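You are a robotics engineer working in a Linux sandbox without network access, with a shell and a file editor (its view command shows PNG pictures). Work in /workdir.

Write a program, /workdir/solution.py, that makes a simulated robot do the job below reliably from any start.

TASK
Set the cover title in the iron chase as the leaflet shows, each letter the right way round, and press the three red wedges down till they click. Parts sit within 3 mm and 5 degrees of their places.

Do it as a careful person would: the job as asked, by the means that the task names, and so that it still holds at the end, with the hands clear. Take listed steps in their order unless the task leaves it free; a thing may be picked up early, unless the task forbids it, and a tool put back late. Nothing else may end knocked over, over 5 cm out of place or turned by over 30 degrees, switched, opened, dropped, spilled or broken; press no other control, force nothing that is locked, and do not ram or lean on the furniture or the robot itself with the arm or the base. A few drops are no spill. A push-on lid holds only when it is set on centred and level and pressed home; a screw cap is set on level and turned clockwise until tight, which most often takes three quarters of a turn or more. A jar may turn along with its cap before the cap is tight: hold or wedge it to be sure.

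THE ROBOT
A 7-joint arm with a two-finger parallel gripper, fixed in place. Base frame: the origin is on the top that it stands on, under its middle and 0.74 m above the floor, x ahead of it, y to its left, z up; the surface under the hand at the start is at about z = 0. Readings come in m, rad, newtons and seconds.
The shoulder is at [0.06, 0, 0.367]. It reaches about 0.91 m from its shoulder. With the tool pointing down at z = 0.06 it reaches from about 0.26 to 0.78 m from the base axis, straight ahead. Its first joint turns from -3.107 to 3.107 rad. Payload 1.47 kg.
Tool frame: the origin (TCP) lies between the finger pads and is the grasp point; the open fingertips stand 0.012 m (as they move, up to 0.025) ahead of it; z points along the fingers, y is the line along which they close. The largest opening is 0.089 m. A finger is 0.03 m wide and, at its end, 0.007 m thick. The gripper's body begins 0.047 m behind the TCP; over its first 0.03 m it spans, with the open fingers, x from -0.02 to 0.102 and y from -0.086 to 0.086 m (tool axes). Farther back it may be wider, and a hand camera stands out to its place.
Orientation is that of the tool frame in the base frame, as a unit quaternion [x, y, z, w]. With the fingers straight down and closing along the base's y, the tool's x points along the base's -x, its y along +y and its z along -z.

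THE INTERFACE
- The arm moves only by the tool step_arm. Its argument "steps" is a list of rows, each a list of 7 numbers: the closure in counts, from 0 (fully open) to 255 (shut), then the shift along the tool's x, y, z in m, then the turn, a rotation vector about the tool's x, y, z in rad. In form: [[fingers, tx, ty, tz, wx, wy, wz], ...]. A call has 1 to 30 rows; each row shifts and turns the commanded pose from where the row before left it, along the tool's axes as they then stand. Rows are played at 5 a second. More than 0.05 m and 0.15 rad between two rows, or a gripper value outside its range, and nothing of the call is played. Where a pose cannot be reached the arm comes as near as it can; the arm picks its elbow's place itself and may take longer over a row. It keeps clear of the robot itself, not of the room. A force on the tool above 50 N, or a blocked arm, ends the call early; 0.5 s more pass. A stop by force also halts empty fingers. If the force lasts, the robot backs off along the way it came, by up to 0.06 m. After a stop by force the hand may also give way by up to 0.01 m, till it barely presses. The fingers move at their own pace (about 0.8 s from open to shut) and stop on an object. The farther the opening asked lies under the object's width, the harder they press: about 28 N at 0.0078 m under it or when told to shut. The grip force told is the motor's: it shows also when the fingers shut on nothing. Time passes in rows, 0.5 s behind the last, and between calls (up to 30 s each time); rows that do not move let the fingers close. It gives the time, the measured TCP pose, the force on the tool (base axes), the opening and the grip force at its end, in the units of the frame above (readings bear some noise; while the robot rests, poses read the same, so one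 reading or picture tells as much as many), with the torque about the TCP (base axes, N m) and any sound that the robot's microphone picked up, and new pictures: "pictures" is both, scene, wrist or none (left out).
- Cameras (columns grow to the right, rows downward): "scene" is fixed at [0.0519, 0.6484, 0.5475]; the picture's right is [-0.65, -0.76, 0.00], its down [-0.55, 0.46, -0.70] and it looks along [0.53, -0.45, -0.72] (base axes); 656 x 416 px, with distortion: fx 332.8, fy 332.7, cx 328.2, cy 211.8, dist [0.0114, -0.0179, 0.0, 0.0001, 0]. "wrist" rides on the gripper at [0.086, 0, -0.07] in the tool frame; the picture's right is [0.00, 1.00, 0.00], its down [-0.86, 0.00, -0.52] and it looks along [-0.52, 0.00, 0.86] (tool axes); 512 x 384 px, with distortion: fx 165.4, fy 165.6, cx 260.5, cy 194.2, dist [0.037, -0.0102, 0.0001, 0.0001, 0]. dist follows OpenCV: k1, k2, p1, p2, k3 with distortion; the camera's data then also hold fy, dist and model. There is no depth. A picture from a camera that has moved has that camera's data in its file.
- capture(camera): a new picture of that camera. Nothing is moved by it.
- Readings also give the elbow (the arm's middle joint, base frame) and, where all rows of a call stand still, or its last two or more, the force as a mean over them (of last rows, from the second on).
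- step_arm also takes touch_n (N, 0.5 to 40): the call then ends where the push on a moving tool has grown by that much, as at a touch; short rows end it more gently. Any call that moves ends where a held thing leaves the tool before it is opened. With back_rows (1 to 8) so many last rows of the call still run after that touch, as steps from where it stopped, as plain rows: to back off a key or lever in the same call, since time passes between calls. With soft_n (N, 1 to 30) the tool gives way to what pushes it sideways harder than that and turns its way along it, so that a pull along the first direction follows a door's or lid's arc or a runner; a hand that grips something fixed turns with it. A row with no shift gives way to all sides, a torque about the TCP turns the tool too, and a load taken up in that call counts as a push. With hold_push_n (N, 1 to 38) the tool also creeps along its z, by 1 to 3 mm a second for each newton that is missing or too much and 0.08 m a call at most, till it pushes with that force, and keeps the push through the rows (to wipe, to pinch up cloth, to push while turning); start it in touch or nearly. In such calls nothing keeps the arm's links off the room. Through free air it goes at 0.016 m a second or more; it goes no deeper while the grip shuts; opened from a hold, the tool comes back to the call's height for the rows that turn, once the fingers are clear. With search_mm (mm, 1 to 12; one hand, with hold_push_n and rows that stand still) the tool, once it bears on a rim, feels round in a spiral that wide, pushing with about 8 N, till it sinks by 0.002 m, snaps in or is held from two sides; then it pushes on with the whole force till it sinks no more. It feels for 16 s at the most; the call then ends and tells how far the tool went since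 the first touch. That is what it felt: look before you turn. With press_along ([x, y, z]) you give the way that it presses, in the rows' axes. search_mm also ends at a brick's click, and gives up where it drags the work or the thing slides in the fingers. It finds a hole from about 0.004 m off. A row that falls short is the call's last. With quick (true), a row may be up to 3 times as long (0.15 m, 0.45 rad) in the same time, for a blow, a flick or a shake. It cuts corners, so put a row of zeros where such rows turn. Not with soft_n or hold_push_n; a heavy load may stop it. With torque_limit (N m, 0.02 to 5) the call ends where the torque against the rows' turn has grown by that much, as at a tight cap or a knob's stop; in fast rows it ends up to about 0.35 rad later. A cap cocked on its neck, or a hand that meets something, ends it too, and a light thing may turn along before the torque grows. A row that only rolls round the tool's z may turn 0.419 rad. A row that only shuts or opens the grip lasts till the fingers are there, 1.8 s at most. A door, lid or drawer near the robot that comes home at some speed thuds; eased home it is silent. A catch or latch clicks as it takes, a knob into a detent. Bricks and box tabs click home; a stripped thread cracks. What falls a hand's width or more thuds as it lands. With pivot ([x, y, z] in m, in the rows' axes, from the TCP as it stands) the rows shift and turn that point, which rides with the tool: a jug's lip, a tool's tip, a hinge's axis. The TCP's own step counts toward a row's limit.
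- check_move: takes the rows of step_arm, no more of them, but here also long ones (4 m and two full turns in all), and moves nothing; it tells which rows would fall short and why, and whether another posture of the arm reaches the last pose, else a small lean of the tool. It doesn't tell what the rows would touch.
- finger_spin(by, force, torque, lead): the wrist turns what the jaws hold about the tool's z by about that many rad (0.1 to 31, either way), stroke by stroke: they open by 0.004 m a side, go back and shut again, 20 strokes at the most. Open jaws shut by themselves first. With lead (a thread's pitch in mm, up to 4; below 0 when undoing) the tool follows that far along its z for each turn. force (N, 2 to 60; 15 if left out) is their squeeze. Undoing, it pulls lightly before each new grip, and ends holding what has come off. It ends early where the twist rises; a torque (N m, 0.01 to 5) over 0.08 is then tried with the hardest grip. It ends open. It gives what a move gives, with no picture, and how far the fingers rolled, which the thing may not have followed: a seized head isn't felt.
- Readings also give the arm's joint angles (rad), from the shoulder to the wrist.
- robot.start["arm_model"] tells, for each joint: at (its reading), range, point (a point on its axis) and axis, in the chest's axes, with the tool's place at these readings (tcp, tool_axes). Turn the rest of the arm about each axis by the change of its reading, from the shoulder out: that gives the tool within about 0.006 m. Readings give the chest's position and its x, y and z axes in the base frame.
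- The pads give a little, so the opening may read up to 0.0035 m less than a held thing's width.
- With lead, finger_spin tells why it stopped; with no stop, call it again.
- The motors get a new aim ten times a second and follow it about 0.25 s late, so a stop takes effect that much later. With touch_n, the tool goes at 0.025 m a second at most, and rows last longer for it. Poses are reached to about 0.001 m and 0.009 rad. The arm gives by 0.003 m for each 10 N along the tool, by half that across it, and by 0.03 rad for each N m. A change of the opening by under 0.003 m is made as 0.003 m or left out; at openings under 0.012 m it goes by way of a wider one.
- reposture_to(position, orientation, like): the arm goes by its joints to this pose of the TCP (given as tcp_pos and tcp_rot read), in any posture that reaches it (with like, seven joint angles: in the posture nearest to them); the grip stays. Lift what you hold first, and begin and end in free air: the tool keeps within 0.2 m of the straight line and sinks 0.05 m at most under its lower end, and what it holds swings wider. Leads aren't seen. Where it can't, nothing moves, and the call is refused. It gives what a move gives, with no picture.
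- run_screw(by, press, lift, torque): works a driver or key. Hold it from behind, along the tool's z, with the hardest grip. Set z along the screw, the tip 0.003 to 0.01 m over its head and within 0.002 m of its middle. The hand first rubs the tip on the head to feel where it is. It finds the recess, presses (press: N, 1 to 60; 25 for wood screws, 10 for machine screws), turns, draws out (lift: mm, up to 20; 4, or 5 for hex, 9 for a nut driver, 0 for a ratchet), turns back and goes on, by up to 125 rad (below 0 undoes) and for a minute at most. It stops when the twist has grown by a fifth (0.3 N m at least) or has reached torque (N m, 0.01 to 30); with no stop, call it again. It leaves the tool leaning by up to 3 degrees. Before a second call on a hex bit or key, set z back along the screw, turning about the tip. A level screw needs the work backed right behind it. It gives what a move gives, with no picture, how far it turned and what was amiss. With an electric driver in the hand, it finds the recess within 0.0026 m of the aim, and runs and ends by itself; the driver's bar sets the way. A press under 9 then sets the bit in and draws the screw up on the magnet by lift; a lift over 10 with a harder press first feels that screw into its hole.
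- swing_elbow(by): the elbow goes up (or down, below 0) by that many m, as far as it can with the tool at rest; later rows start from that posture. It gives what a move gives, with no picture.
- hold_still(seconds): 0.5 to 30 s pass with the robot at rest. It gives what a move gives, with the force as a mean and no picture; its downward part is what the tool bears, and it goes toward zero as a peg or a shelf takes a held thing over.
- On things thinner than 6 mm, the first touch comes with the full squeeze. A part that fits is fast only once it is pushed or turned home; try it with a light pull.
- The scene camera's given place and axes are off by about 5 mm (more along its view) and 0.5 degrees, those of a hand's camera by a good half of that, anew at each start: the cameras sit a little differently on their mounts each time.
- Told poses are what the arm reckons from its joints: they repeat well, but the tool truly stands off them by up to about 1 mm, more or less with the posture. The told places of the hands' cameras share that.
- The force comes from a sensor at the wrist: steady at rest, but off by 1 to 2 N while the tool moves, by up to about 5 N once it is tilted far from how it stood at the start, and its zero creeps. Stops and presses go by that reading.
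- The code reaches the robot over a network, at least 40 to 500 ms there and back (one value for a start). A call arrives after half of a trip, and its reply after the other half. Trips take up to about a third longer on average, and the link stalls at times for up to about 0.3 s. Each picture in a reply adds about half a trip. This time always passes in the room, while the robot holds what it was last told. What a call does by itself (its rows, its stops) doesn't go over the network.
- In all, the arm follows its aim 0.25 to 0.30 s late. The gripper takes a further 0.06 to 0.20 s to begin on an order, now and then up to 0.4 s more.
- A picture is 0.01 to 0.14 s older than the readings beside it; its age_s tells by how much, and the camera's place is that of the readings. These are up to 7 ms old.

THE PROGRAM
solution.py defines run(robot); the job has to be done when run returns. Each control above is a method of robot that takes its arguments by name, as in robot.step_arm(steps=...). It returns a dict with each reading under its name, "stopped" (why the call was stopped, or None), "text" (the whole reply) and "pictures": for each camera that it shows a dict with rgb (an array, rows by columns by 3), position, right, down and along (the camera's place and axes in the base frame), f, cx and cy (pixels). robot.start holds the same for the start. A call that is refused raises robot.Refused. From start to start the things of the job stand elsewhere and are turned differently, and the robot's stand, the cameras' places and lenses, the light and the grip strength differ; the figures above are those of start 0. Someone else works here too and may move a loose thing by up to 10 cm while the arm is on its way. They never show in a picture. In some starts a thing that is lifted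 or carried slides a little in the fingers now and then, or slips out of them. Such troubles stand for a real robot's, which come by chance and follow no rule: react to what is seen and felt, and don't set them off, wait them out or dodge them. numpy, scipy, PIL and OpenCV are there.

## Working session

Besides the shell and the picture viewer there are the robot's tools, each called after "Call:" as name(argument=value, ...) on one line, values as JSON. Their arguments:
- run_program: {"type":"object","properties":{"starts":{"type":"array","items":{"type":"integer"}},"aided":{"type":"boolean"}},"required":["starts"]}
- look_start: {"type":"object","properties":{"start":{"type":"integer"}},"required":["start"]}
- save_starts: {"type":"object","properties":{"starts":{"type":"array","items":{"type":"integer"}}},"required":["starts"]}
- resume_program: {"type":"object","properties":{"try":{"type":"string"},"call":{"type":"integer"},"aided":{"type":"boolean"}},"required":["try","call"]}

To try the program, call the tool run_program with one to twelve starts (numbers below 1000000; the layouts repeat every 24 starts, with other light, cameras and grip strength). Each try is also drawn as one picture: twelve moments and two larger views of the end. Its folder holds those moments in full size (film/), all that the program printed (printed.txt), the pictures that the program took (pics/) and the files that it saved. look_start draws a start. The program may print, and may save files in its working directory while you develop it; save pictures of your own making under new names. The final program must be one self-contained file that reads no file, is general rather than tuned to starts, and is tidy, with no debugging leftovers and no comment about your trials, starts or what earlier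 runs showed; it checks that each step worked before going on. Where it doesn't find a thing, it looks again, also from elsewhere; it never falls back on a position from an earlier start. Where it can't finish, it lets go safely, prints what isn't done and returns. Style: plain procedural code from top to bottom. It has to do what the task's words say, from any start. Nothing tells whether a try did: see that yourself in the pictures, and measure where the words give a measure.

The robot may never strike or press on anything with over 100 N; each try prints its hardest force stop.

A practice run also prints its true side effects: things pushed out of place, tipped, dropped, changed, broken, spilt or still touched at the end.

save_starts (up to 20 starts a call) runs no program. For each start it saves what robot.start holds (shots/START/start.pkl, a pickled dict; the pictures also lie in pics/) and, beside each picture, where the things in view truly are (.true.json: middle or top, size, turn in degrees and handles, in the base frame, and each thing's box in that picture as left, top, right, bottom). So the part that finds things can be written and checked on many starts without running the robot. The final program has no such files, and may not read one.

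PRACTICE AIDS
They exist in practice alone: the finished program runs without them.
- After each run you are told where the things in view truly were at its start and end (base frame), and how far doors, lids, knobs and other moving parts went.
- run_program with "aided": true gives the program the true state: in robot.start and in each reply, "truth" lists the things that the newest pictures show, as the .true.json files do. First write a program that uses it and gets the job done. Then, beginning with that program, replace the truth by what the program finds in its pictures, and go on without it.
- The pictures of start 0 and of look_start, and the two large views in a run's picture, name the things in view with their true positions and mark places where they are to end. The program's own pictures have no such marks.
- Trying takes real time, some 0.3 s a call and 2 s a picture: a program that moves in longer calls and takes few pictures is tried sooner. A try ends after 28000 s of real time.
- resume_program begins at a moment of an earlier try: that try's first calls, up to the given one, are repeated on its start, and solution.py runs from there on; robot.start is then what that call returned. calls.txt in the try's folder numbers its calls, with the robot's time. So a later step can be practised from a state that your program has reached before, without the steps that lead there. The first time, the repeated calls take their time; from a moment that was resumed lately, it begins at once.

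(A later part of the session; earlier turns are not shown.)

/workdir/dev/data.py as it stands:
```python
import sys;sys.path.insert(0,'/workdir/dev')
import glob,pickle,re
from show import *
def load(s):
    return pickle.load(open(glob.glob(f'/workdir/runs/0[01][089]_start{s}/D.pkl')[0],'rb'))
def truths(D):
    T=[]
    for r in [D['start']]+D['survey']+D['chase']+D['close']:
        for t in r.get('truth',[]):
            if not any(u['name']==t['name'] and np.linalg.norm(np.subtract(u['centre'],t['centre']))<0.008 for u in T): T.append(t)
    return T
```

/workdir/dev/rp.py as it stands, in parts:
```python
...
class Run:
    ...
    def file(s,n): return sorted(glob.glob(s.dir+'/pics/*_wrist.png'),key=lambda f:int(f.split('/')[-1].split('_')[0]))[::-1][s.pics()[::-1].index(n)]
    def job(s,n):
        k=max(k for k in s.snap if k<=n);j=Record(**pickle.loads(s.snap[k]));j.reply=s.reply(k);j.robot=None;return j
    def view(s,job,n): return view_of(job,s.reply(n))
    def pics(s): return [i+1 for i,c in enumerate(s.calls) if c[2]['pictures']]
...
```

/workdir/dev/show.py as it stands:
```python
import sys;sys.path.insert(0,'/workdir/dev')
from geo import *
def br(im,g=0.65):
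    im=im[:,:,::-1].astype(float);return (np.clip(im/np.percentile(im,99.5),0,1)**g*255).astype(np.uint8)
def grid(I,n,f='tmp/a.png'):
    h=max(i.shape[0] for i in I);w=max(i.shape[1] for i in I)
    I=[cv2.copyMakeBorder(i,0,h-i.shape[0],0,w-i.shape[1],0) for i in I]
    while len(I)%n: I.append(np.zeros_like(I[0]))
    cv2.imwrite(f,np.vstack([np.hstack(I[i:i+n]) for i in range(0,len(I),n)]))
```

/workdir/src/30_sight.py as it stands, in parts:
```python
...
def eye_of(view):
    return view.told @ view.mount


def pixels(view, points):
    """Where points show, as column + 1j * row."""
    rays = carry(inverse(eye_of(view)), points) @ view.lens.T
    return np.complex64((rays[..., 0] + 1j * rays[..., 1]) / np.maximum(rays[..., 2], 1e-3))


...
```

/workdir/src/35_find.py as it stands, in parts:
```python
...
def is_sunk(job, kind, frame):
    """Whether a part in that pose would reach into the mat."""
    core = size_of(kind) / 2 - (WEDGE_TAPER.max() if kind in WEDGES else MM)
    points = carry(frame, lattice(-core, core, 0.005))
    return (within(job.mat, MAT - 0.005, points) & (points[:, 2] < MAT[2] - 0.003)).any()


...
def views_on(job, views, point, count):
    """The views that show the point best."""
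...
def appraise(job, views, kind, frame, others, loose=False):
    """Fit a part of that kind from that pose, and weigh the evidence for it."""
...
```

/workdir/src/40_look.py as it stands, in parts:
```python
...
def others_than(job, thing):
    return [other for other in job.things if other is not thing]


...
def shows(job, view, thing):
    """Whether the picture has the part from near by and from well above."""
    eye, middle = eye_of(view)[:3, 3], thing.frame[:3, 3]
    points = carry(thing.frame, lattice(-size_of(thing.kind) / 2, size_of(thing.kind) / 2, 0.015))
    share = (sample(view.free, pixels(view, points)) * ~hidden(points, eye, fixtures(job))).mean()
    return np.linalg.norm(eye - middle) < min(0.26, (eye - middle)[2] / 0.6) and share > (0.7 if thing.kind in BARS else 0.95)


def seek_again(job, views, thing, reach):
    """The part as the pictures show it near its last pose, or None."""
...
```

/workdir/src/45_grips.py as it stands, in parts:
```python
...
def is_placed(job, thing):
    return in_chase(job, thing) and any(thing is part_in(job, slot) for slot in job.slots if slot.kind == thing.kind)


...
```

```bash
cd /workdir; ls runs/030_start188 runs/030_start188/film; cat src/35_find.py
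```

```text
runs/030_start188:
calls.txt
dbg.pkl
film
film.png
log.txt
pics
printed.txt
solution.py

runs/030_start188/film:
00_532s.png
01_563s.png
02_594s.png
03_594s.png
04_626s.png
05_662s.png
06_697s.png
07_736s.png
08_776s.png
09_776s.png
10_819s.png
11_830s.png


# ---------------------------------------------------------------- finding the bench

def outline_filter(size, yaw, cell, rim):
    """A filter that weighs the inside of a turned rectangle against a rim round it."""
    half = int((np.linalg.norm(size[:2]) / 2 + rim) / cell) + 1
    ticks = np.arange(-half, half + 1) * cell
    over = (np.abs(np.stack(np.meshgrid(ticks, ticks), -1) @ turn((0, 0, yaw))[:2, :2]) - size[:2] / 2).max(-1)
    inside, around = over < 0, (over > 0.3 * rim) & (over < rim)
    return np.float32(inside / inside.sum() - around / around.sum())


def level_prior(z):
    """For a thing that lies flat with its middle at that height."""
    return lambda frame: (np.r_[0, 0, z - frame[2, 3], swing(frame[:3, 2], UP)], np.diag([1e3, 1e3, 1e10, 1e9, 1e9, 1]))


def find_mat(views):
    """The mat is warmer in colour than the table; its y axis points away from the robot."""
    cell = 0.005
    xs, ys = np.meshgrid(np.arange(-0.5, 1.1, cell), np.arange(-1.0, 1.1, cell))
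    grid = np.stack([xs, ys, np.full_like(xs, MAT[2])], -1)
    warming = 0
    for view in views:
        places = pixels(view, grid)
        free = cv2.erode(sample(view.free, places), np.ones((5, 5))) > 0.9
        warming = warming + 4 * slope(blurred(sample(view.chroma.sum(-1), places), 1.0)) * free
    best = (-np.inf, None)
    for yaw in np.radians(np.arange(0, 180, 1.5)):
        score = 0
        for normal, (depth, length) in ((np.exp(1j * yaw), MAT[:2] / 2), (1j * np.exp(1j * yaw), MAT[1::-1] / 2)):
            kernel = np.zeros((201, 201), np.float32)
            for side in (1, -1):
                line = (side * depth + 1j * np.arange(-length, length, cell)) * normal / cell + (100.5 + 100.5j)
                kernel[line.imag.astype(int), line.real.astype(int)] = -side
            step = np.float32(np.clip((warming * normal.conj()).real, -0.4, 0.4))
            score = score + cv2.filter2D(step, -1, kernel, borderType=cv2.BORDER_CONSTANT)
        if score.max() > best[0]:
            best = (score.max(), flat(xs.flat[score.argmax()], ys.flat[score.argmax()], 0, yaw))
    mat = best[1]
    return mat if mat[:2, 1] @ (mat[:2, 3] - SHOULDER) > 0 else mat @ flat(0, 0, 0, np.pi)


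def refit_mat(job, views):
    slab = fit(views, form_of("mat", 0.01), shifted(job.mat, MAT[2] / 2 * UP), level_prior(MAT[2] / 2),
               fixtures(job), spreads=(10, 8, 5, 3, 2, 1))
    job.mat = flat(*slab[:2, 3], 0, yaw_of(slab[:3, 0]))


def find_leaflet(job, views):
    """The leaflet leans back behind the mat; job.leaflet is the middle of its foot."""
    board = pose(axes=turn((LEAFLET_SLOPE, 0, 0))) @ pose((0, LEAFLET[1] / 2, 0))
    frames = np.array([job.mat @ flat(slide, LEAFLET_FOOT, 0, yaw) @ board
                       for slide in (-0.06, -0.03, 0, 0.03, 0.06) for yaw in np.radians(np.arange(-3, 3.1, 1))])
    job.leaflet = search(views, form_of("leaflet", 0.015), frames, 0.018, 0.002)[0][1] @ inverse(board)


# ---------------------------------------------------------------- finding the things on it

def within(frame, size, point):
    return (np.abs(carry(inverse(frame), point)[..., :2]) < size[:2] / 2).all(-1)


def floor_height(job):
    return job.chase[2, 3] + CHASE[2] / 2 - BED[2]


def chase_walls(job):
    """The walls and ribs of the chase, as boxes."""
    wall, middle = (CHASE[0] - BED[0]) / 2, (CHASE + BED) / 4
    boxes = [((side * middle[0], 0, 0), (wall, *CHASE[1:])) for side in (1, -1)]
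    boxes += [((0, side * middle[1], 0), (CHASE[0], wall, CHASE[2])) for side in (1, -1)]
    boxes += [((x, y, 0), (*(RIB if y < -0.05 else RIB[::-1]), CHASE[2])) for x, y in RIBS]
    return [(job.chase @ pose(place), np.array(size)) for place, size in boxes]


def ground(job, point):
    """The height of what a part would stand on there."""
    if job.chase is not None and within(job.chase, CHASE, point):
        return floor_height(job) + (0 if within(job.chase, BED, point) else BED[2])
    return MAT[2] if within(job.mat, MAT, point) else 0.0


def tilt_of(kind, frame):
    """The turn that would lay the part flat."""
    return swing(frame[:3, :3] @ up_of(kind, frame[:3, :3]), UP)


def resting_prior(job, kind, guess, firm):
    """If firm, the part lies flat on the ground. Else it has the guess's tilt and height, unless seen far from them."""
    def prior(frame):
        if firm:
            rise = ground(job, frame[:3, 3]) + height_of(kind, frame[:3, :3]) - frame[2, 3]
            return np.r_[0, 0, rise, tilt_of(kind, frame)], np.diag([1e4, 1e4, 2e7, 1e6, 1e6, 10])
        tilt, rise = swing(frame[:3, :3] @ guess[2, :3], UP), guess[2, 3] - frame[2, 3]
        level, low = 4 / (0.05 ** 2 + tilt @ tilt), 4 / (0.002 ** 2 + rise ** 2)
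        return np.r_[0, 0, rise, tilt], np.diag([1e4, 1e4, low, level, level, 10])
    return prior


def lies_flat(job, kind, frame):
    rise = frame[2, 3] - height_of(kind, frame[:3, :3]) - ground(job, frame[:3, 3])
    return np.linalg.norm(tilt_of(kind, frame)) < 0.02 and abs(rise) < 1.5 * MM


def is_sunk(job, kind, frame):
    """Whether a part in that pose would reach into the mat."""
    core = size_of(kind) / 2 - (WEDGE_TAPER.max() if kind in WEDGES else MM)
    points = carry(frame, lattice(-core, core, 0.005))
    return (within(job.mat, MAT - 0.005, points) & (points[:, 2] < MAT[2] - 0.003)).any()


def resting_poses(job, kind, spot, axes, yaws):
    """Ways for a part to rest at the spot: flat on the ground or, at the mat's edge, across it."""
    flats = [turn((0, 0, yaw)) @ axes for yaw in yaws]
    options = [(turned, ground(job, spot)) for turned in flats]
    local = carry(inverse(job.mat), spot)
    for side in (0, 1):
        outward = np.sign(local[side]) * job.mat[:3, side]
        beyond = abs(local[side]) - MAT[side] / 2
        for turned in flats:
            extent = np.abs(outward @ turned) @ size_of(kind) / 2
            if -0.012 < beyond < extent + 0.012:
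                tilt = min(0.4, MAT[2] / (extent + np.clip(beyond, 0.3 * extent, extent)))
                options += [(turn(tilt * np.cross(UP, outward)) @ turned, 0.0), (turned, MAT[2] - ground(job, spot))]
    return np.array([pose((*spot[:2], base + height_of(kind, turned)), turned) for turned, base in options])


def fallen_poses(job, kind, spot, axes, yaws):
    """Ways for a part to rest on the chase or on the parts in it: flat on top of them, or leaning against them."""
    steep = 0.35 * BLOCK_LENGTH * MM / size_of(kind).max()
    options = [(np.eye(3), level) for level in (0.0, 0.0135, 0.021)]
    options += [(turn(steep * times * job.chase[:3, side]), 0.0) for times in (-2, -1, 1, 2) for side in (0, 1)]
    turns = [(tilt @ turn((0, 0, yaw)) @ axes, level) for tilt, level in options for yaw in yaws]
    return np.array([pose((*spot[:2], floor_height(job) + level + height_of(kind, turned)), turned) for turned, level in turns])


def sharpness(view, point):
    """Pixels for each square millimetre of the bench at that point."""
    middle, ahead, aside = pixels(view, point + MM * np.array([(0, 0, 0), (1, 0, 0), (0, 1, 0)]))
    return abs(((ahead - middle) * np.conj(aside - middle)).imag)


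def views_on(job, views, point, count):
    """The views that show the point best."""
    ring = point + corners_of((0.03, 0.03, 0.01))
    worth = [sharpness(view, point) * (sample(view.free, pixels(view, ring))
                                       * ~hidden(ring, eye_of(view)[:3, 3], fixtures(job))).mean() ** 2
             for view in views]
    return [views[i] for i in np.argsort(worth)[::-1][:count] if worth[i] > max(0.06, 0.1 * max(worth))]


def cue_maps(job, views, middle, size):
    """The bench from above: redness and yellowness as against the mat's, and where corners are."""
    xs, ys = np.meshgrid(*(np.arange(-half, half, CELL) for half in np.asarray(size) / 2))
    grid = carry(pose((*middle[:2], 0.02), job.mat[:3, :3]), np.stack([xs, ys, 0 * xs], -1))
    total, weight = np.zeros(xs.shape + (3,), np.float32), np.zeros(xs.shape, np.float32)
    for view in views:
        places, eye = pixels(view, grid), eye_of(view)[:3, 3]
        free = sample(view.free, places) > 0.9
        free[free] = ~hidden(eye + (grid[free] - eye) * eye[2] / (eye[2] - 0.02), eye, fixtures(job))
        edges = sample(view.edges, places) * free
        edges *= np.abs(edges) ** 3
        corners = blurred(np.abs(edges), 3.5) - np.abs(blurred(edges, 3.5))
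        share = np.float32(free * (eye[2] - 0.02) ** 2 / np.linalg.norm(grid - eye, axis=-1) ** 4)
        total += share[..., None] * np.dstack([sample(view.chroma, places) - job.tint, corners])
        weight += share
    red, yellow, corners = cv2.split(total / (weight[..., None] + 1))
    return Record(grid=grid, red=red, yellow=yellow, corners=corners, weight=weight)


def tint_of(job, views):
    """The mat's colour, which the other colours are measured against."""
    points = carry(job.mat, list(product(np.linspace(-0.42, 0.42, 40), np.linspace(-0.14, 0.14, 14), [MAT[2]])))
    return np.median(np.concatenate([sample(view.chroma, pixels(view, points))[sample(view.free, pixels(view, points)) > 0.9]
                                     for view in views]), axis=0)


def hue_of(job, views, kind, frame, boxes):
    """A part's redness and yellowness."""
    core = carry(frame, lattice(-0.35 * size_of(kind), 0.35 * size_of(kind), 0.004))
    colours = [[job.tint]]
    for view in views:
        places = pixels(view, core)
        shown = (sample(view.free, places) > 0.9) & ~hidden(core, eye_of(view)[:3, 3], boxes)
        colours.append(sample(view.chroma, places)[shown])
    return np.median(np.concatenate(colours), axis=0) - job.tint


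def peaks(maps, cue, size, least):
    """Spots and turns at which a rectangle of that size stands out in the cue, the clearest first."""
    yaws = np.arange(0, np.pi, 0.01 / max(size)) if size[0] != size[1] else [0.0]
    scores = np.array([cv2.filter2D(np.float32(cue), -1, outline_filter(np.array(size), yaw, CELL, 0.012)) for yaw in yaws])
    best = scores.max(0)
    rows, columns = np.nonzero((best == cv2.dilate(best, np.ones((9, 9)))) & (best > least))
    across = yaw_of(maps.grid[0, 1] - maps.grid[0, 0])
    return [(maps.grid[row, column], across + yaws[scores[:, row, column].argmax()])
            for row, column in sorted(zip(rows, columns), key=lambda cell: -best[cell])]


def find_chase(job, views):
    """The chase is a grey rectangle, and its red ribs tell which way round it lies."""
    maps = cue_maps(job, views, job.mat[:3, 3], MAT[:2] + 0.2)
    grey = np.clip(-maps.yellow, 0, 0.2) * within(job.mat, MAT, maps.grid)
    spot, yaw = peaks(maps, grey, CHASE[:2], 0.0)[0]
    frames = np.array([flat(*spot[:2], CHASE_LEVEL, yaw + quarter + swerve)
                       for quarter in (0, np.pi / 2) for swerve in np.arange(-0.3, 0.31, 0.03)])
    views = views_on(job, views, spot, 4)
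    frame = search(views, form_of("chase", 0.008), frames, 0.045, 0.003)[0][1]
    frame = fit(views, form_of("chase", 0.004), frame, level_prior(CHASE_LEVEL), spreads=(3, 2, 1.2))
    ribs = np.c_[RIBS, np.zeros(len(RIBS))]
    return max((frame, frame @ flat(0, 0, 0, np.pi)),
               key=lambda option: sum(sample(blurred(view.chroma[..., 0], 2), pixels(view, carry(option, ribs))).sum()
                                      for view in views))


def box_of(thing):
    return thing.frame, size_of(thing.kind)


def appraise(job, views, kind, frame, others, loose=False):
    """Fit a part of that kind from that pose, and weigh the evidence for it."""
    form = form_of(kind, 0.003 if kind in BARS else 0.002)
    boxes = [box_of(thing) for thing in others if distance(thing.frame, frame) < 0.16] + fixtures(job)[:1]
    if distance(job.chase, frame) < 0.2:
        boxes += chase_walls(job)
    firm = lies_flat(job, kind, frame) and not loose
    frame = fit(views, form, frame, resting_prior(job, kind, frame, firm), boxes, spreads=(1.5, 1.0, 0.7, 0.5))
    match, seen = support(views, form, frame, boxes)
    read, odds = legibility(views, kind, frame) if kind in LETTERS else (0.0, 1.0)
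    hue, ranges = hue_of(job, views, kind, frame, boxes), np.array(HUES.get(kind, HUES["block"]))
    off_colour = np.abs(hue - np.clip(hue, *ranges.T)).max()
    merit = (match - 0.3) * seen * odds * (1 if firm else 0.9) * (0.9 if kind in SPARE and read < 0.5 else 1)
    return Record(kind=kind, frame=frame, match=match, seen=seen, read=read, off_colour=off_colour, merit=merit,
                  real=match > 0.45 and seen > 12 and off_colour < 0.15 and not is_sunk(job, kind, frame), examined=False)


def candidates(job, views, options, spot, yaws, reach, others, poses=resting_poses):
    """The parts that could explain the spot, out of the options (kind and way of lying); the best first."""
    trials = []
    for kind, axes in options:
        frames = poses(job, kind, spot, axes, yaws)
        form = form_of(kind, 0.007 if kind in BARS else 0.004)
        trials += [(score, kind, frame) for score, frame in search(views[:3], form, frames, reach, 0.002)[:3]]
    trials.sort(key=lambda trial: -trial[0])
    found = [appraise(job, views, kind, frame, others) for _, kind, frame in trials[:8]]
    found.sort(key=lambda thing: -thing.merit)
    found += [appraise(job, views, thing.kind, thing.frame, others, loose=True) for thing in found[:2]]
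    return sorted((thing for thing in found if thing.real), key=lambda thing: -thing.merit)


def recognise(job, views, options, spot, yaws, reach, poses=resting_poses):
    """The best of the candidates that has its kind's colour and is none of the known parts, or None."""
    return next((thing for thing in candidates(job, views, options, spot, yaws, reach, job.things, poses)
                 if thing.off_colour == 0 and thing.match > 0.5
                 and not any(overlap(thing, other) for other in job.things)), None)


def overlap(thing, other):
    core = size_of(thing.kind) / 2 - 0.003
    return gap_to_box(carry(thing.frame, lattice(-core, core, 0.006)), *box_of(other)).min() < -MM


def lying(kinds):
    return [(kind, axes) for kind in kinds for axes in ways_to_lie(kind)[:1 if kind in BARS else None]]


def upright(kinds):
    return [(kind, np.eye(3)) for kind in kinds]


def unaccounted(job, kinds):
    """Those of the kinds of which a part has not been found."""
    return [kind for kind in kinds if sum(thing.kind == kind for thing in job.things) < STOCK.count(kind)]


def scan(job, views, middle, size, thorough=True):
    """Add the parts in that patch of the bench that are not known yet; if thorough, also blocks that can't be read."""
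    maps = cue_maps(job, views, middle, size)

    def free(points, berth):
        room = np.full(points.shape[:-1], 1.0)
        for frame, sides in [box_of(thing) for thing in job.things] + chase_walls(job):
            room = np.minimum(room, gap_to_box(points * (1, 1, 0) + frame[2, 3] * UP, frame, sides))
        return room > berth

    def try_spots(cue, footprint, least, options, legible=-1.0):
        for spot, yaw in peaks(maps, cue, footprint, least):
            kinds = [kind for kind, _ in options()]
            near = views_on(job, views, spot, 4)
            if kinds and near and free(spot, 0.003 if kinds[0] not in LETTERS else 0.008):
                yaws = yaw + np.arange(-0.08, 0.09, 0.04) if kinds[0] in BARS else np.arange(0, 2 * np.pi, np.pi / 12)
                thing = recognise(job, near, options(), spot, yaws, 0.01)
                if thing and thing.read > legible:
                    job.things.append(thing)

    def any_way(kinds):
        return lambda: upright(kinds) + lying(kinds) if unaccounted(job, kinds) else []

    try_spots(np.clip(maps.red - maps.yellow - 0.45, 0, 0.3), (0.034, 0.019), 0.12, any_way(WEDGES))
    try_spots(np.clip(maps.yellow - maps.red - 0.15, 0, 0.2), (0.098, 0.016), 0.05, any_way(["side bar"]))
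    try_spots(np.clip(maps.red, 0, 0.25), (0.129, 0.014), 0.06, any_way(["long bar", "thin strip"]))
    wooden = maps.corners * (maps.yellow > -0.2)
    try_spots(wooden, (0.022, 0.022), 0.03, lambda: upright(LETTERS) if unaccounted(job, LETTERS) else [], LEGIBLE)
    if thorough and unaccounted(job, LETTERS):
        try_spots(wooden * free(maps.grid, 0.006), (0.022, 0.022), 0.02,
                  lambda: upright(unaccounted(job, LETTERS)) + lying(unaccounted(job, LETTERS)))


def scan_chase(job, views, middle, reach):
    """Add the missing parts that have fallen on the chase, within that reach of the middle."""
    ticks = np.arange(-round(reach / 0.025), round(reach / 0.025) + 1) * 0.025
    spots = [spot for spot in middle + np.array(list(product(ticks, ticks, [0]))) if within(job.chase, CHASE + 0.05, spot)]
    for kind in unaccounted(job, dict.fromkeys(slot.kind for slot in job.slots)):
        yaws = np.arange(0, 2 * np.pi / min(len(likenesses(kind)), 2), 0.008 / size_of(kind).max())
        found = [recognise(job, views_on(job, views, spot, 4), upright([kind]) + lying([kind]), spot, yaws, 0.012, fallen_poses)
                 for spot in spots]
        job.things += sorted(filter(None, found), key=lambda thing: thing.merit)[-1:]
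```

View /workdir/runs/030_start188/film.png

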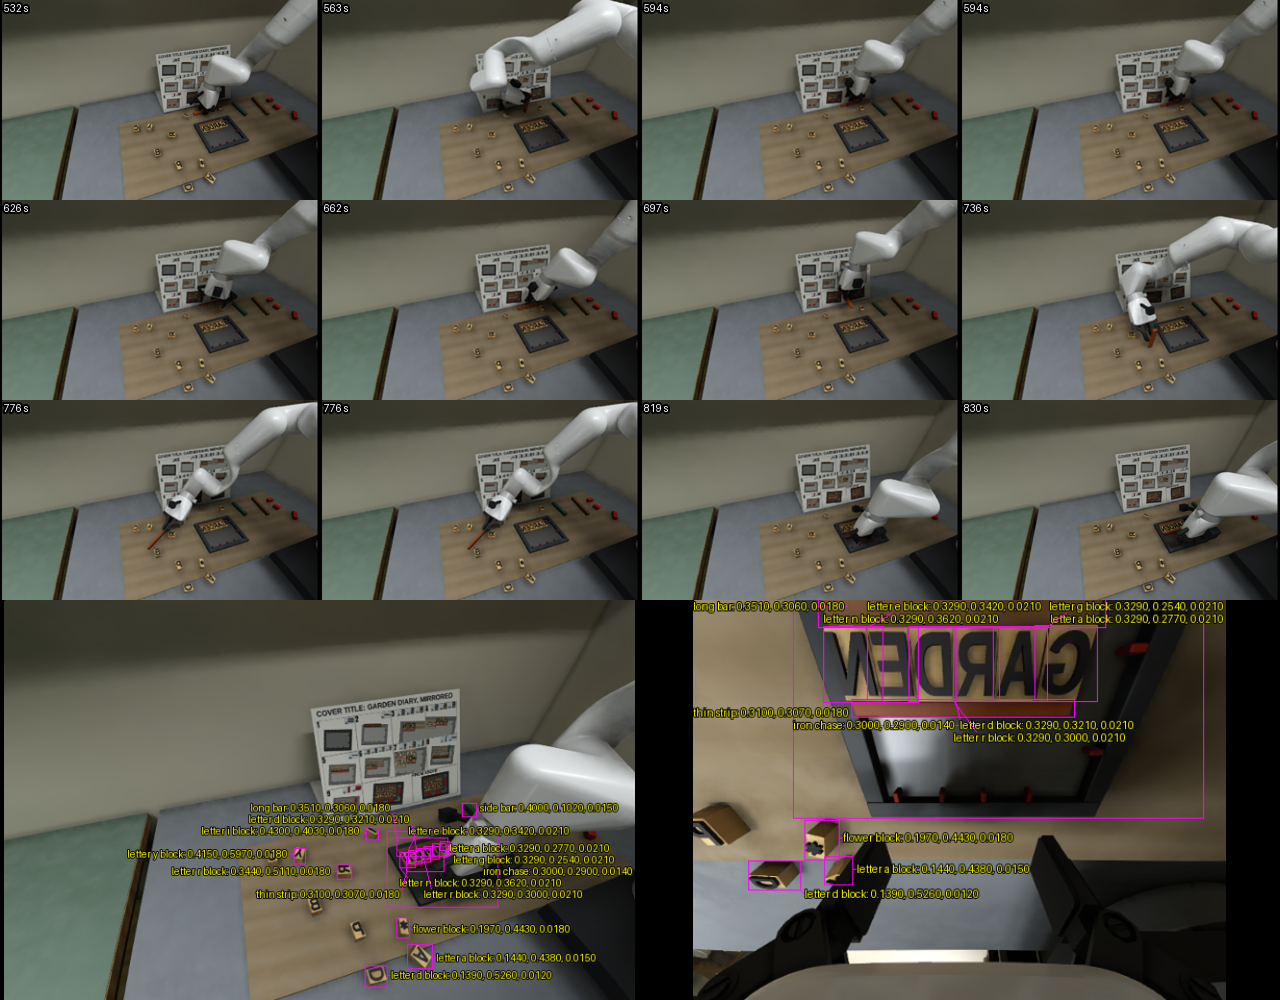

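```bash
cd /workdir; for r in runs/025_* runs/026_*; do echo "== $r $(tail -1 $r/printed.txt | cut -c1-100)"; grep -B1 -n "forget" $r/log.txt | grep -v "^--" | awk '/forget/{ if (prev !~ /identify|free_hand|hold_still|set_down/) print "   " substr(prev,1,70) " || " substr($0,1,110)} {prev=$0}' | head -12; done 2>&1 | cut -c1-200
```

```text
== runs/025_start146 cpu 55 mem 332 real 1572 s, sim 1285 s, troubles 0
== runs/025_start153 cpu 67 mem 344 real 1656 s, sim 1370 s, troubles 0
== runs/025_start154 cpu 59 mem 336 real 1652 s, sim 1331 s, troubles 0
== runs/025_start155 cpu 60 mem 333 real 1511 s, sim 1243 s, troubles 1
== runs/025_start160 cpu 81 mem 337 real 2132 s, sim 1732 s, troubles 0
== runs/025_start162 cpu 74 mem 340 real 1767 s, sim 1452 s, troubles 0
   267- 423  924.7   refresh [ 0.2 -1.0  0.1] [ 0.0  0.0 -0.0] || 268: 423  924.7   forget [B [610.3 227.5  17.6] m0.69 r0.86]
== runs/025_start164 cpu 87 mem 329 real 1477 s, sim 1362 s, troubles 4
== runs/025_start167 cpu 80 mem 366 real 1813 s, sim 1515 s, troubles 0
   12-  58  133.9   refresh [ 0.4 -0.6 -0.1] [-2.9  0.1  0.1] || 13:  58  133.9   forget [* [293.9 213.3  17.7] m0.60 r0.89]
== runs/026_start168 cpu 93 mem 329 real 1771 s, sim 1804 s, troubles 6
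   82- 162  367.1  set_in [R [381.1 323.5  17.5] m0.70 r0.91] <R> || 83: 165  373.3     forget [R [381.1 323.5  17.5] m0.70 r0.91]
== runs/026_start175 cpu 188 mem 386 real 2342 s, sim 2452 s, troubles 6
   129- 230  564.0   refresh [-0.2  0.2 -0.1] [0.0 0.0 0.1] || 130: 230  564.0   forget [* [384.3 557.6  17.5] m0.64 r0.90]
   330- 507 1233.1   refresh [-0.2 -0.6 -0.0] [-0.0  0.0  0.6] || 331: 507 1233.1   forget [* [171.2 328.0  13.1] up[-1.0 -0.0 -0.0] m0.71 r0.77]
   355- 573 1399.3   form lo[0.8 0.1 0.1] N[0.2 0.3 0.5] E[-0.2  0.2  0.0 || 356: 573 1399.3   forget [* [171.3 327.9  13.0] up[-1.0 -0.0 -0.0] m0.72 r0.79]
   366- 597 1470.8   refresh [0.3 0.4 0.2] [ 0.3 -1.7  0.0] || 367: 597 1470.8   forget [* [171.2 328.0  13.1] up[-1.0  0.0 -0.0] m0.71 r0.78]
== runs/026_start176 cpu 85 mem 335 real 1557 s, sim 1520 s, troubles 4
== runs/026_start180 cpu 116 mem 336 real 1707 s, sim 1705 s, troubles 3
== runs/026_start182 cpu 95 mem 335 real 1793 s, sim 1803 s, troubles 6
   12-  56  121.0   refresh [ 0.3 -0.4 -0.1] [-0.0  0.0 -0.4] || 13:  56  121.0   forget [short wedge [ 458.7 -101.8   16.1] m0.63 r0.00]
== runs/026_start187 cpu 113 mem 372 real 2099 s, sim 2175 s, troubles 4
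   102- 186  461.5   refresh [0.2 0.1 0.1] [ 0.0  0.0 -0.0] || 103: 186  461.5   forget [long bar [ 489.1 -288.9   70.3] up[-1.0 -0.0  0.0] m0.84 r0.00]
   124- 214  536.2   refresh [-0.0  0.2 -0.0] [-0.0  0.0  0.0] || 125: 214  536.2   forget [R [ 457.1 -174.9   17.5] m0.67 r0.81]
   221- 348  888.8   refresh [ 0.1 -0.3 -0.0] [0.0 0.0 0.4] || 222: 348  888.8   forget [side bar [ 121.6 -359.0   14.9] m0.78 r0.00]
   258- 393 1002.9   refresh [-0.2  0.2 -0.2] [ 0.0  0.0 -0.3] || 259: 393 1002.9   forget [A [ 696.9 -360.3   17.5] m0.69 r0.91]
== runs/026_start188 cpu 60 mem 332 real 678 s, sim 762 s, troubles 23
   148- 230  501.4   refresh [ 0.6  1.5 -0.6] [ 7.0 -0.1 -1.8] || 149: 230  501.4   forget [side bar [383.9  29.6  14.9] m0.78 r0.00]
   172- 262  570.7   chase [ 0.4 -0.4  0.0] [-0.0  0.0 -0.5] match 0.77 || 173: 262  570.7    forget [thin strip [439.4 289.4  70.3] up[-1.0 -0.0  0.0] m0.86 r0.00]
== runs/026_start189 cpu 320 mem 374 real 1871 s, sim 1674 s, troubles 4
   100- 175  410.9  set_in [A [553.4  51.3  17.5] m0.67 r0.89] <A> || 101: 178  416.6     forget [A [553.4  51.3  17.5] m0.67 r0.89]
   111- 187  431.4   refresh [-0.0 -0.1  0.1] [ 0.0  0.0 -0.0] || 112: 187  431.4   forget [R [465.0 271.2  15.3] up[-0.4 -0.0  0.9] m0.62 r0.75]
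```

```bash
cd /workdir; cat src/25_shapes.py src/30_sight.py; cat dev/rp.py
```

```text
# ---------------------------------------------------------------- shapes

def stretch(start, end, faces, spacing, inked=False):
    """Points along an edge, each with the edge's direction and the normals of the faces beside it."""
    start, end = np.asarray(start, float), np.asarray(end, float)
    length = np.linalg.norm(end - start)
    count = int(max(1, round(length / spacing)))
    return [(start + (end - start) * (i + 0.5) / count, (end - start) / length, faces, inked) for i in range(count)]


def solid_edges(corners, spacing):
    hull = ConvexHull(corners)
    edges = []
    for facet, others in enumerate(hull.neighbors):
        for other in others[others > facet]:
            faces = hull.equations[[facet, other], :3]
            if faces[0] @ faces[1] < 0.9:
                ends = hull.points[np.intersect1d(hull.simplices[facet], hull.simplices[other])]
                edges += stretch(*ends, faces, spacing)
    return edges


def corners_of(size):
    return lattice(-np.asarray(size) / 2, np.asarray(size) / 2, 1)


def form_from(edges):
    points, along, faces, inked = map(np.array, zip(*edges))
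    return Record(points=points, along=along, faces=faces.transpose(1, 0, 2), inked=inked)


def sides_of(polygon):
    return zip(polygon, np.roll(polygon, -1, axis=0))


def size_of(kind):
    if kind in LETTERS:
        return MM * np.array([LETTERS[kind][0], BLOCK_LENGTH, BLOCK_HEIGHT])
    if kind in BARS or kind in WEDGES:
        return MM * np.array({**BARS, **WEDGES}[kind])
    return {"chase": CHASE, "mat": MAT, "leaflet": np.r_[LEAFLET, 0.002]}[kind]


def glyph_of(kind):
    return [MM * np.array([point.split(",") for point in outline.split()], float)
            for outline in LETTERS[kind][1].split("|")]


@lru_cache(None)
def hull_of(kind):
    """A thing's corners; a wedge narrows towards its foot."""
    corners = corners_of(size_of(kind))
    if kind not in WEDGES:
        return corners
    top, foot = corners[corners[:, 2] > 0], corners[corners[:, 2] < 0]
    return np.r_[top, top - WEDGE_SHOULDER * UP, foot - np.sign(foot) * (*WEDGE_TAPER, 0)]


@lru_cache(None)
def form_of(kind, spacing):
    """The edges that a thing of this kind shows."""
    size = size_of(kind)
    corners, edges = hull_of(kind).copy(), []
    top = corners[:, 2] > 0
    if kind in LETTERS:
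        corners[top, 2] -= RELIEF
        for start, end in (side for outline in glyph_of(kind) for side in sides_of(outline)):
            outward = np.cross(np.r_[end - start, 0], UP) / np.linalg.norm(end - start)
            for height, wall in ((size[2] / 2, -outward), (size[2] / 2 - RELIEF, outward)):
                edges += stretch((*start, height), (*end, height), (UP, wall), 0.8 * spacing, inked=True)
    elif kind == "chase":
        for start, end in sides_of(np.array([(-1, -1), (1, -1), (1, 1), (-1, 1)]) * BED[:2] / 2):
            inward = np.r_[-(start + end) / np.linalg.norm(start + end), 0]
            for height, face in ((size[2] / 2, UP), (size[2] / 2 - BED[2], inward)):
                edges += stretch((*start, height), (*end, height), (face, face), spacing)
    elif kind in ("mat", "leaflet"):
        for start, end in sides_of(corners[top][[0, 1, 3, 2]]):
            edges += stretch(start, end, (UP, UP), spacing)
        return form_from(edges)
    return form_from(edges + solid_edges(corners, spacing))


def likenesses(kind):
    """The turns after which a part looks and fits as before."""
    turns = [np.eye(3)]
    if kind not in LETTERS or kind in SAME_WHEN_TURNED:
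        turns.append(np.diag([-1.0, -1.0, 1.0]))
    if kind in BARS:
        turns += [np.diag([1.0, -1.0, -1.0]), np.diag([-1.0, 1.0, -1.0])]
    return turns


def ways_to_lie(kind):
    """The turns that lay an upright part on its other faces, the likeliest first."""
    end = side = np.pi / 2
    if kind in WEDGES:
        end, side = np.arctan2(size_of(kind)[2] - WEDGE_SHOULDER, WEDGE_TAPER)
    turns = [(side, 0, 0), (0, end, 0)]
    if kind not in BARS:
        turns += [(np.pi, 0, 0)]
    if len(likenesses(kind)) == 1:
        turns += [(-side, 0, 0), (0, -end, 0)]
    return [turn(vector) for vector in turns]


@lru_cache(None)
def ups_of(kind):
    """The directions in a part that point up when it rests on one of its faces."""
    ups = [(axes @ same)[2] for axes in [np.eye(3)] + ways_to_lie(kind) for same in likenesses(kind)]
    return np.unique(np.round(ups, 9) + 0.0, axis=0)


def up_of(kind, axes):
    """The one of those directions that points most nearly up."""
    return max(ups_of(kind), key=lambda up: axes[2] @ up)


def height_of(kind, axes):
    """How far the middle of a part lies above its lowest corner."""
    return -(hull_of(kind) @ axes[2]).min()


# ---------------------------------------------------------------- pictures

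def blurred(image, sigma):
    if np.iscomplexobj(image):
        return blurred(image.real, sigma) + 1j * blurred(image.imag, sigma)
    return cv2.GaussianBlur(image, (0, 0), sigma)


def slope(image):
    """The gradient, as a complex number for each pixel."""
    return (cv2.Scharr(image, -1, 1, 0) + 1j * cv2.Scharr(image, -1, 0, 1)) / 32


def view_of(job, reply, camera="wrist"):
    """A picture without distortion, with its edges and with the hand masked out."""
    picture = reply["pictures"][camera]
    lens = np.array([[picture["f"], 0, picture["cx"]], [0, picture["fy"], picture["cy"]], [0, 0, 1.0]])
    height, width = picture["rgb"].shape[:2]
    maps = cv2.initUndistortRectifyMap(lens, np.array(picture["dist"]), None, lens, (width, height), cv2.CV_32FC1)
    rgb = cv2.remap(np.float32(picture["rgb"]), *maps, cv2.INTER_CUBIC, borderMode=cv2.BORDER_REPLICATE)
    rgb = blurred(np.maximum(rgb, 0), 0.6)
    axes = np.array([picture["right"], picture["down"], picture["along"]]).T
    view = Record(lens=lens, told=pose(picture["position"], Rotation.from_matrix(axes).as_matrix()),
                  mount=job.mount if camera == "wrist" else np.eye(4))
    free = np.uint8((maps[0] > 2) & (maps[0] < width - 3) & (maps[1] > 2) & (maps[1] < height - 3))
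    if camera == "wrist":
        free[HAND_ROW:] = 0
        for low, high in finger_boxes(reply["opening"]):
            for side in (1, -1):
                corners = pixels(view, carry(tool_pose(reply), lattice(low, high, 1) * [1, side, 1]))
                hull = cv2.convexHull(np.int32(np.c_[corners.real, corners.imag]))
                cv2.fillConvexPoly(free, hull, 0)
    view.free = np.float32(cv2.erode(free, np.ones((7, 7))))
    red, green, blue = cv2.split(rgb)
    light = (red + green + blue) / 3
    floor = 0.7 + 0.02 * blurred(cv2.dilate(light, np.ones((7, 7))), 2)
    edges = sum(slope(tone) ** 2 for tone in (light, 1.4 * (red - green), 1.2 * (green - blue)))
    view.edges = np.complex64(edges / (np.abs(edges) + np.sqrt(np.abs(edges)) * floor + floor ** 2))
    view.wood = (red + green) / 2 - blue + 0.25 * light
    ink = slope(view.wood)
    view.ink = np.complex64(ink / (np.abs(ink) + 1.5 * floor))
    view.soft = Record(edges=blurred(view.edges, 1.1), ink=blurred(view.ink, 1.1))
    view.chroma = -np.diff(np.log(blurred(rgb, 0.8) + 5))
    return view


def eye_of(view):
    return view.told @ view.mount


def pixels(view, points):
    """Where points show, as column + 1j * row."""
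    rays = carry(inverse(eye_of(view)), points) @ view.lens.T
    return np.complex64((rays[..., 0] + 1j * rays[..., 1]) / np.maximum(rays[..., 2], 1e-3))


def sample(image, places):
    """The image's values at those places; zero outside it."""
    if np.iscomplexobj(image):
        return sample(image.view(np.float32).reshape(*image.shape, 2), places).view(np.complex64)[..., 0]
    rows = np.complex64(places).reshape(-1, places.shape[-1], 1).view(np.float32)
    values = cv2.remap(image, rows, None, cv2.INTER_LINEAR)
    return values.reshape(places.shape + image.shape[2:])


def hidden(points, eye, boxes):
    """Which points lie behind one of the boxes."""
    behind = np.zeros(len(points), bool)
    for frame, size in boxes:
        start = carry(inverse(frame), points)
        way = carry(inverse(frame), eye) - start + 1e-9
        half = np.asarray(size) / 2 - 0.5 * MM
        near, far = np.sort([(-half - start) / way, (half - start) / way], axis=0)
        behind |= (far.min(1) > np.maximum(near.max(1), 0)) & (near.max(1) < 1)
    return behind


def trace(view, form, frames):
    """The form's edge points: where they are, where they show, their normals there and how well they show."""
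    axes, middle = frames[..., :3, :3], frames[..., None, :3, 3]
    points = form.points @ axes.swapaxes(-1, -2) + middle
    places = pixels(view, points)
    tangents = pixels(view, points + MM * form.along @ axes.swapaxes(-1, -2)) - places
    normals = np.complex64(1j * tangents / (np.abs(tangents) + 1e-9))
    sight = (eye_of(view)[:3, 3] - points) @ axes
    first, second = ((faces * sight).sum(-1) / np.linalg.norm(sight, axis=-1) for faces in form.faces)
    shown = np.where(form.inked, (first > 0.25) & (second > 0), np.maximum(first, second) > 0.05)
    return points, places, normals, shown * np.minimum(np.abs(tangents), 1.5) * sample(view.free, places)


def response(view, inked, places, normals):
    """How much of an edge with those normals the picture has at the places, from -1 to 1."""
    normals = normals.conj()[:, None]
    return np.where(inked[:, None], sample(view.ink, places) * normals, sample(view.edges, places) * normals ** 2).real


def fit(views, form, frame, prior, boxes=(), spreads=(2.0, 1.2, 0.7, 0.5), mount=None):
    """Move the frame till the form's edges lie on the pictures' edges.

    prior(frame) gives the change that would suit what is known beforehand, and its weights.
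    With a mount, the camera's place on the hand is corrected as well."""
    offsets = np.linspace(-3, 3, 25)
    for spread in spreads:
        slopes, profiles, weights = [], [], []
        for view in views:
            points, places, normals, shown = trace(view, form, frame)
            eye = eye_of(view)
            shown = shown * ~hidden(points, eye[:3, 3], boxes)
            keep = shown > 0.05
            if not keep.any():
                continue
            points, places, normals = points[keep], places[keep], normals[keep]
            drift = ((pixels(view, points + MM * np.eye(3)[:, None]) - places) * normals.conj()).real.T / MM
            width = np.maximum(spread * MM * np.linalg.norm(drift, axis=1), 0.8)
            on_mount = -np.c_[drift @ eye[:3, :3], np.cross(points - eye[:3, 3], drift) @ eye[:3, :3]]
            slopes.append(np.c_[drift, np.cross(points - frame[:3, 3], drift), on_mount] / width[:, None])
            across = places[:, None] + (normals * width)[:, None] * offsets
            profiles.append(np.maximum(response(view, form.inked[keep], across, normals), 0) ** 3)
            weights.append(np.minimum(shown[keep], 1))
        if not slopes:
            break
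        count = 6 if mount is None else 12
        slopes, profiles, weights = np.concatenate(slopes)[:, :count], np.concatenate(profiles), np.concatenate(weights)
        wish, firmness = prior(frame)
        if mount is not None:
            wish = np.r_[wish, -mount[:3, 3], -turn_vector(mount[:3, :3])]
            firmness = block_diag(firmness, np.diag(np.repeat([0.003, 0.006], 3) ** -2.0))
        change = np.zeros(count)
        for _ in range(5):
            chance = profiles * np.exp(-0.5 * (offsets - (slopes @ change)[:, None]) ** 2)
            total = chance.sum(1) + 1e-9
            weighted = slopes.T * weights * total / (total + 0.3)
            change = np.linalg.solve(weighted @ slopes + firmness, weighted @ (chance @ offsets / total) + firmness @ wish)
        frame = pose(frame[:3, 3] + change[:3], turn(change[3:6]) @ frame[:3, :3])
        if mount is not None:
            mount[:] = mount @ pose(change[6:9], turn(change[9:]))
    return frame


def scores_of(view, form, frames, shifts):
    """How well the form matches the picture in each of the frames, moved by each of the shifts."""
    points, _, normals, shown = trace(view, form, frames)
    which, index = np.nonzero(shown > 0.05)
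    if not len(which):
        return 0
    to_rays = view.lens @ eye_of(view)[:3, :3].T
    rays = np.float32(to_rays @ (points[which, index] - eye_of(view)[:3, 3]).T)[..., None] \
        + np.float32(to_rays @ shifts.T)[:, None]
    places = (rays[0] + 1j * rays[1]) / np.maximum(rays[2], 1e-3)
    match = response(view.soft, form.inked[index], places, normals[which, index]) - 0.2
    return csr_matrix((shown[which, index], (which, np.arange(len(which)))), (len(frames), len(which))) @ match


def search(views, form, frames, reach, step):
    """Slide each frame over the bench; give the frames where they match best, best first, and their scores."""
    ticks = np.arange(-round(reach / step), round(reach / step) + 1) * step
    shifts = np.array(list(product(ticks, ticks, [0])))
    scores = np.zeros((len(frames), len(shifts)))
    batch = 1 + 400_000 // (len(form.points) * (len(shifts) + 30))
    for view, first in product(views, range(0, len(frames), batch)):
        scores[first:first + batch] += scores_of(view, form, frames[first:first + batch], shifts)
    order = np.argsort(-scores.max(1))
    return [(scores[i].max(), shifted(frames[i], shifts[scores[i].argmax()])) for i in order]


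def support(views, form, frame, boxes=()):
    """How well the pictures bear out the form's edges: the mean match, and how much of them shows."""
    total = seen = 1e-6
    for view in views:
        points, places, normals, shown = trace(view, form, frame)
        shown = shown * ~hidden(points, eye_of(view)[:3, 3], boxes)
        across = places[:, None] + normals[:, None] * np.float32([-0.5, 0, 0.5])
        total += shown @ response(view, form.inked, across, normals).max(1)
        seen += shown.sum()
    return total / seen, seen


@lru_cache(None)
def face_of(kind):
    """Points on a block's face, and how much bare wood there is at each."""
    size = size_of(kind)
    grid = np.stack(np.meshgrid(*(np.arange(-half + 0.75 * MM, half - 0.5 * MM, 0.5 * MM) for half in size[:2] / 2)), -1)
    wood = np.ones(grid.shape[:2], np.float32)
    cv2.fillPoly(wood, [np.int32((outline - grid[0, 0]) / (0.5 * MM) * 8) for outline in glyph_of(kind)], 0, shift=3)
    points = np.dstack([grid, np.full(wood.shape, size[2] / 2 - RELIEF / 3)])
    return points[::2, ::2].reshape(-1, 3), blurred(wood, 1.2)[::2, ::2].ravel()


def legibility(views, kind, frame):
    """How well the block's face reads as that letter, and the odds that this gives it: even, if no view shows the face."""
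    points, wood = face_of(kind)
    total, weight, doubt = 0.0, 0.0, 0.02
    for view in views:
        sight = eye_of(view)[:3, 3] - frame[:3, 3]
        facing = sight @ frame[:3, 2] / np.linalg.norm(sight)
        places = pixels(view, carry(frame, points))
        if facing > 0.35 and sample(view.free, places).mean() > 0.9:
            share = facing ** 4 * (0.12 / np.linalg.norm(sight)) ** 2
            total += share * cv2.matchTemplate(sample(view.wood, places), wood, cv2.TM_CCOEFF_NORMED).item()
            weight += share
    return total / (weight + doubt), max(0.5, (total / 0.55 + doubt) / (weight + doubt))
import sys;sys.path.insert(0,'/workdir/dev')
from env import *
class Run:
    def __init__(s,n):
        s.dir=glob.glob(f'/workdir/runs/{n}*')[0];d=pickle.load(open(s.dir+'/dbg.pkl','rb'));s.calls,s.snap=d['calls'],d['snap']
    def reply(s,n):
        r=dict(s.calls[n-1][2]);r['pictures']={c:{**p,'rgb':cv2.imread(s.file(n))[:,:,::-1].copy()} for c,p in r['pictures'].items()};return r
    def file(s,n): return sorted(glob.glob(s.dir+'/pics/*_wrist.png'),key=lambda f:int(f.split('/')[-1].split('_')[0]))[::-1][s.pics()[::-1].index(n)]
    def job(s,n):
        k=max(k for k in s.snap if k<=n);j=Record(**pickle.loads(s.snap[k]));j.reply=s.reply(k);j.robot=None;return j
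    def view(s,job,n): return view_of(job,s.reply(n))
    def pics(s): return [i+1 for i,c in enumerate(s.calls) if c[2]['pictures']]
    def show(s,job,n,scale=2,crop=None):
        v=s.view(job,n);return draw(v,[(form_of('chase',0.004),job.chase)]+[(form_of(t.kind,0.002),t.frame) for t in job.things],scale,crop)
```

```bash
cd /workdir; export OMP_NUM_THREADS=1 OPENBLAS_NUM_THREADS=1; cat dev/env.py; cat > tmp/f1.py <<'E'
import sys;sys.path.insert(0,'/workdir/dev')
from rp import *
np.set_printoptions(precision=2,suppress=True,linewidth=200)
cases=[('025_start162',423,'B'),('025_start167',58,'*'),('026_start175',230,'*'),('026_start175',507,'*'),('026_start175',597,'*'),('026_start182',56,'short wedge'),('026_start187',186,'long bar'),('026_start187',214,'R'),('026_start187',348,'side bar'),('026_start187',393,'A'),('026_start188',230,'side bar'),('026_start189',187,'R')]
ims=[]
for name,n,kind in cases:
    R=Run(name);job=R.job(n);k=max(k for k in R.snap if k<=n)
    ns=[p for p in R.pics() if k<p<=n]
    views=[R.view(job,p) for p in ns]
    for t in job.things:
        if t.kind!=kind or is_placed(job,t): continue
        near=views_on(job,[v for v in views if shows(job,v,t)],t.frame[:3,3],4)
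        if not near: continue
        a=appraise(job,near,t.kind,t.frame,others_than(job,t))
        s=seek_again(job,near,t,0.008)
        print(name,n,kind,len(near),'match %.2f seen %.0f read %.2f off %.2f sunk %s real %s'%(a.match,a.seen,a.read,a.off_colour,is_sunk(job,kind,a.frame),a.real),'| again',s and '%.2f %.2f'%(s.match,s.read),'dist %.2f'%np.linalg.norm(eye_of(near[0])[:3,3]-t.frame[:3,3]))
        v=near[0];p=pixels(v,t.frame[:3,3][None])[0]
        i=[x for x in range(len(views)) if views[x] is v][0]
        im=cv2.imread(R.file(ns[i]));im=cv2.copyMakeBorder(im,50,50,50,50,0)
        x,y=int(p.real)+50,int(p.imag)+50
        ims.append(cv2.resize(im[y-45:y+45,x-45:x+45],None,fx=3,fy=3,interpolation=cv2.INTER_CUBIC))
while len(ims)%5: ims.append(ims[0]*0)
cv2.imwrite('tmp/a.png',np.vstack([np.hstack(ims[i:i+5]) for i in range(0,len(ims),5)]))
E
python tmp/f1.py
```

```text
import sys;sys.path.insert(0,'/workdir/dev')
import data,build,glob,pickle,time
from show import br,grid
from data import load,truths
for _f in sorted(glob.glob('/workdir/src/*.py')): exec(compile(open(_f).read(),_f,'exec'))
np.set_printoptions(precision=2,suppress=True,linewidth=160)
def V(job,r):
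    job.reply=r;job.tool=tool_pose(r);return view_of(job,r)
def tframe(t): return flat(*t['centre'],np.radians(t['yaw']))
def draw(view,items,scale=2,crop=None):
    im=cv2.resize(br(view.rgb),None,fx=scale,fy=scale,interpolation=cv2.INTER_CUBIC)
    for form,frame,*rest in items:
        P,pl,n,sh=trace(view,form,frame)
        for p in pl[sh>0.05]:
            q=(p+0.5+0.5j)*scale-0.5-0.5j
            if 0<=q.real<im.shape[1] and 0<=q.imag<im.shape[0]: cv2.circle(im,(int(q.real*8),int(q.imag*8)),6,(255,0,255),-1,cv2.LINE_AA,3)
        if rest:
            q=pixels(view,frame[:3,3])*scale
            if abs(q)<5000: cv2.putText(im,rest[0],(int(q.real)+15,int(q.imag)-15),0,0.55,(255,0,0),2)
    if crop is not None:
        c,h=crop;q=pixels(view,np.array(c))*scale
        return cv2.getRectSubPix(im,(h,h),(float(q.real),float(q.imag)))
    return im[:int(310*scale)]
MO=pickle.load(open('/workdir/tmp/mounts.pkl','rb'))
def setup(s,calibrated=True):
    D=load(s);job=Record(mount=MO[s][0].copy() if calibrated else np.eye(4),chase=None,things=[])
    scene=view_of(job,D['start'],'scene');job.mat=D['mat'];job.leaflet=job.mat@pose((0,0.18,0))
    sv=[view_of(job,r) for r in D['survey']]
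    return D,job,scene,sv
def tint(job,views):
    P=carry(job.mat,np.array(list(product(np.linspace(-.42,.42,40),np.linspace(-.14,.14,14),[MAT[2]]))))
    return np.median(np.concatenate([sample(v.chroma,pixels(v,P))[sample(v.free,pixels(v,P))>0.9] for v in views]),0)
_view_of=view_of
def view_of(job,reply,camera='wrist'):
    v=_view_of(job,reply,camera);p=reply['pictures'][camera];h,w=p['rgb'].shape[:2]
    v.rgb=cv2.remap(p['rgb'],*cv2.initUndistortRectifyMap(v.lens,np.array(p['dist']),None,v.lens,(w,h),cv2.CV_32FC1),cv2.INTER_CUBIC).astype(np.float32);return v
025_start162 423 B 1 match 0.71 seen 139 read 0.00 off 0.00 sunk False real True | again 0.71 0.00 dist 0.18
025_start167 58 * 1 match 0.41 seen 76 read 0.57 off 0.00 sunk False real False | again None dist 0.26
026_start175 230 * 1 match 0.04 seen 126 read 0.10 off 0.00 sunk False real False | again None dist 0.15
026_start175 507 * 1 match 0.69 seen 141 read 0.00 off 0.00 sunk False real True | again 0.69 0.00 dist 0.17
026_start175 597 * 1 match 0.73 seen 58 read 0.00 off 0.00 sunk False real True | again 0.73 0.00 dist 0.23
026_start182 56 short wedge 1 match 0.70 seen 55 read 0.00 off 0.00 sunk False real True | again 0.70 0.00 dist 0.26
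026_start182 56 short wedge 1 match 0.10 seen 45 read 0.00 off 0.42 sunk False real False | again None dist 0.26
026_start187 186 long bar 1 match 0.01 seen 133 read 0.00 off 0.02 sunk False real False | again None dist 0.11
026_start187 214 R 1 match 0.30 seen 189 read 0.23 off 0.00 sunk False real False | again None dist 0.21
026_start187 348 side bar 1 match 0.18 seen 94 read 0.00 off 0.25 sunk False real False | again None dist 0.20
026_start187 393 A 1 match 0.67 seen 149 read 0.00 off 0.00 sunk False real True | again 0.67 0.00 dist 0.17
026_start188 230 side bar 1 match 0.05 seen 87 read 0.00 off 0.25 sunk False real False | again None dist 0.20
026_start189 187 R 1 match 0.62 seen 123 read 0.00 off 0.00 sunk False real True | again 0.62 0.00 dist 0.21
```

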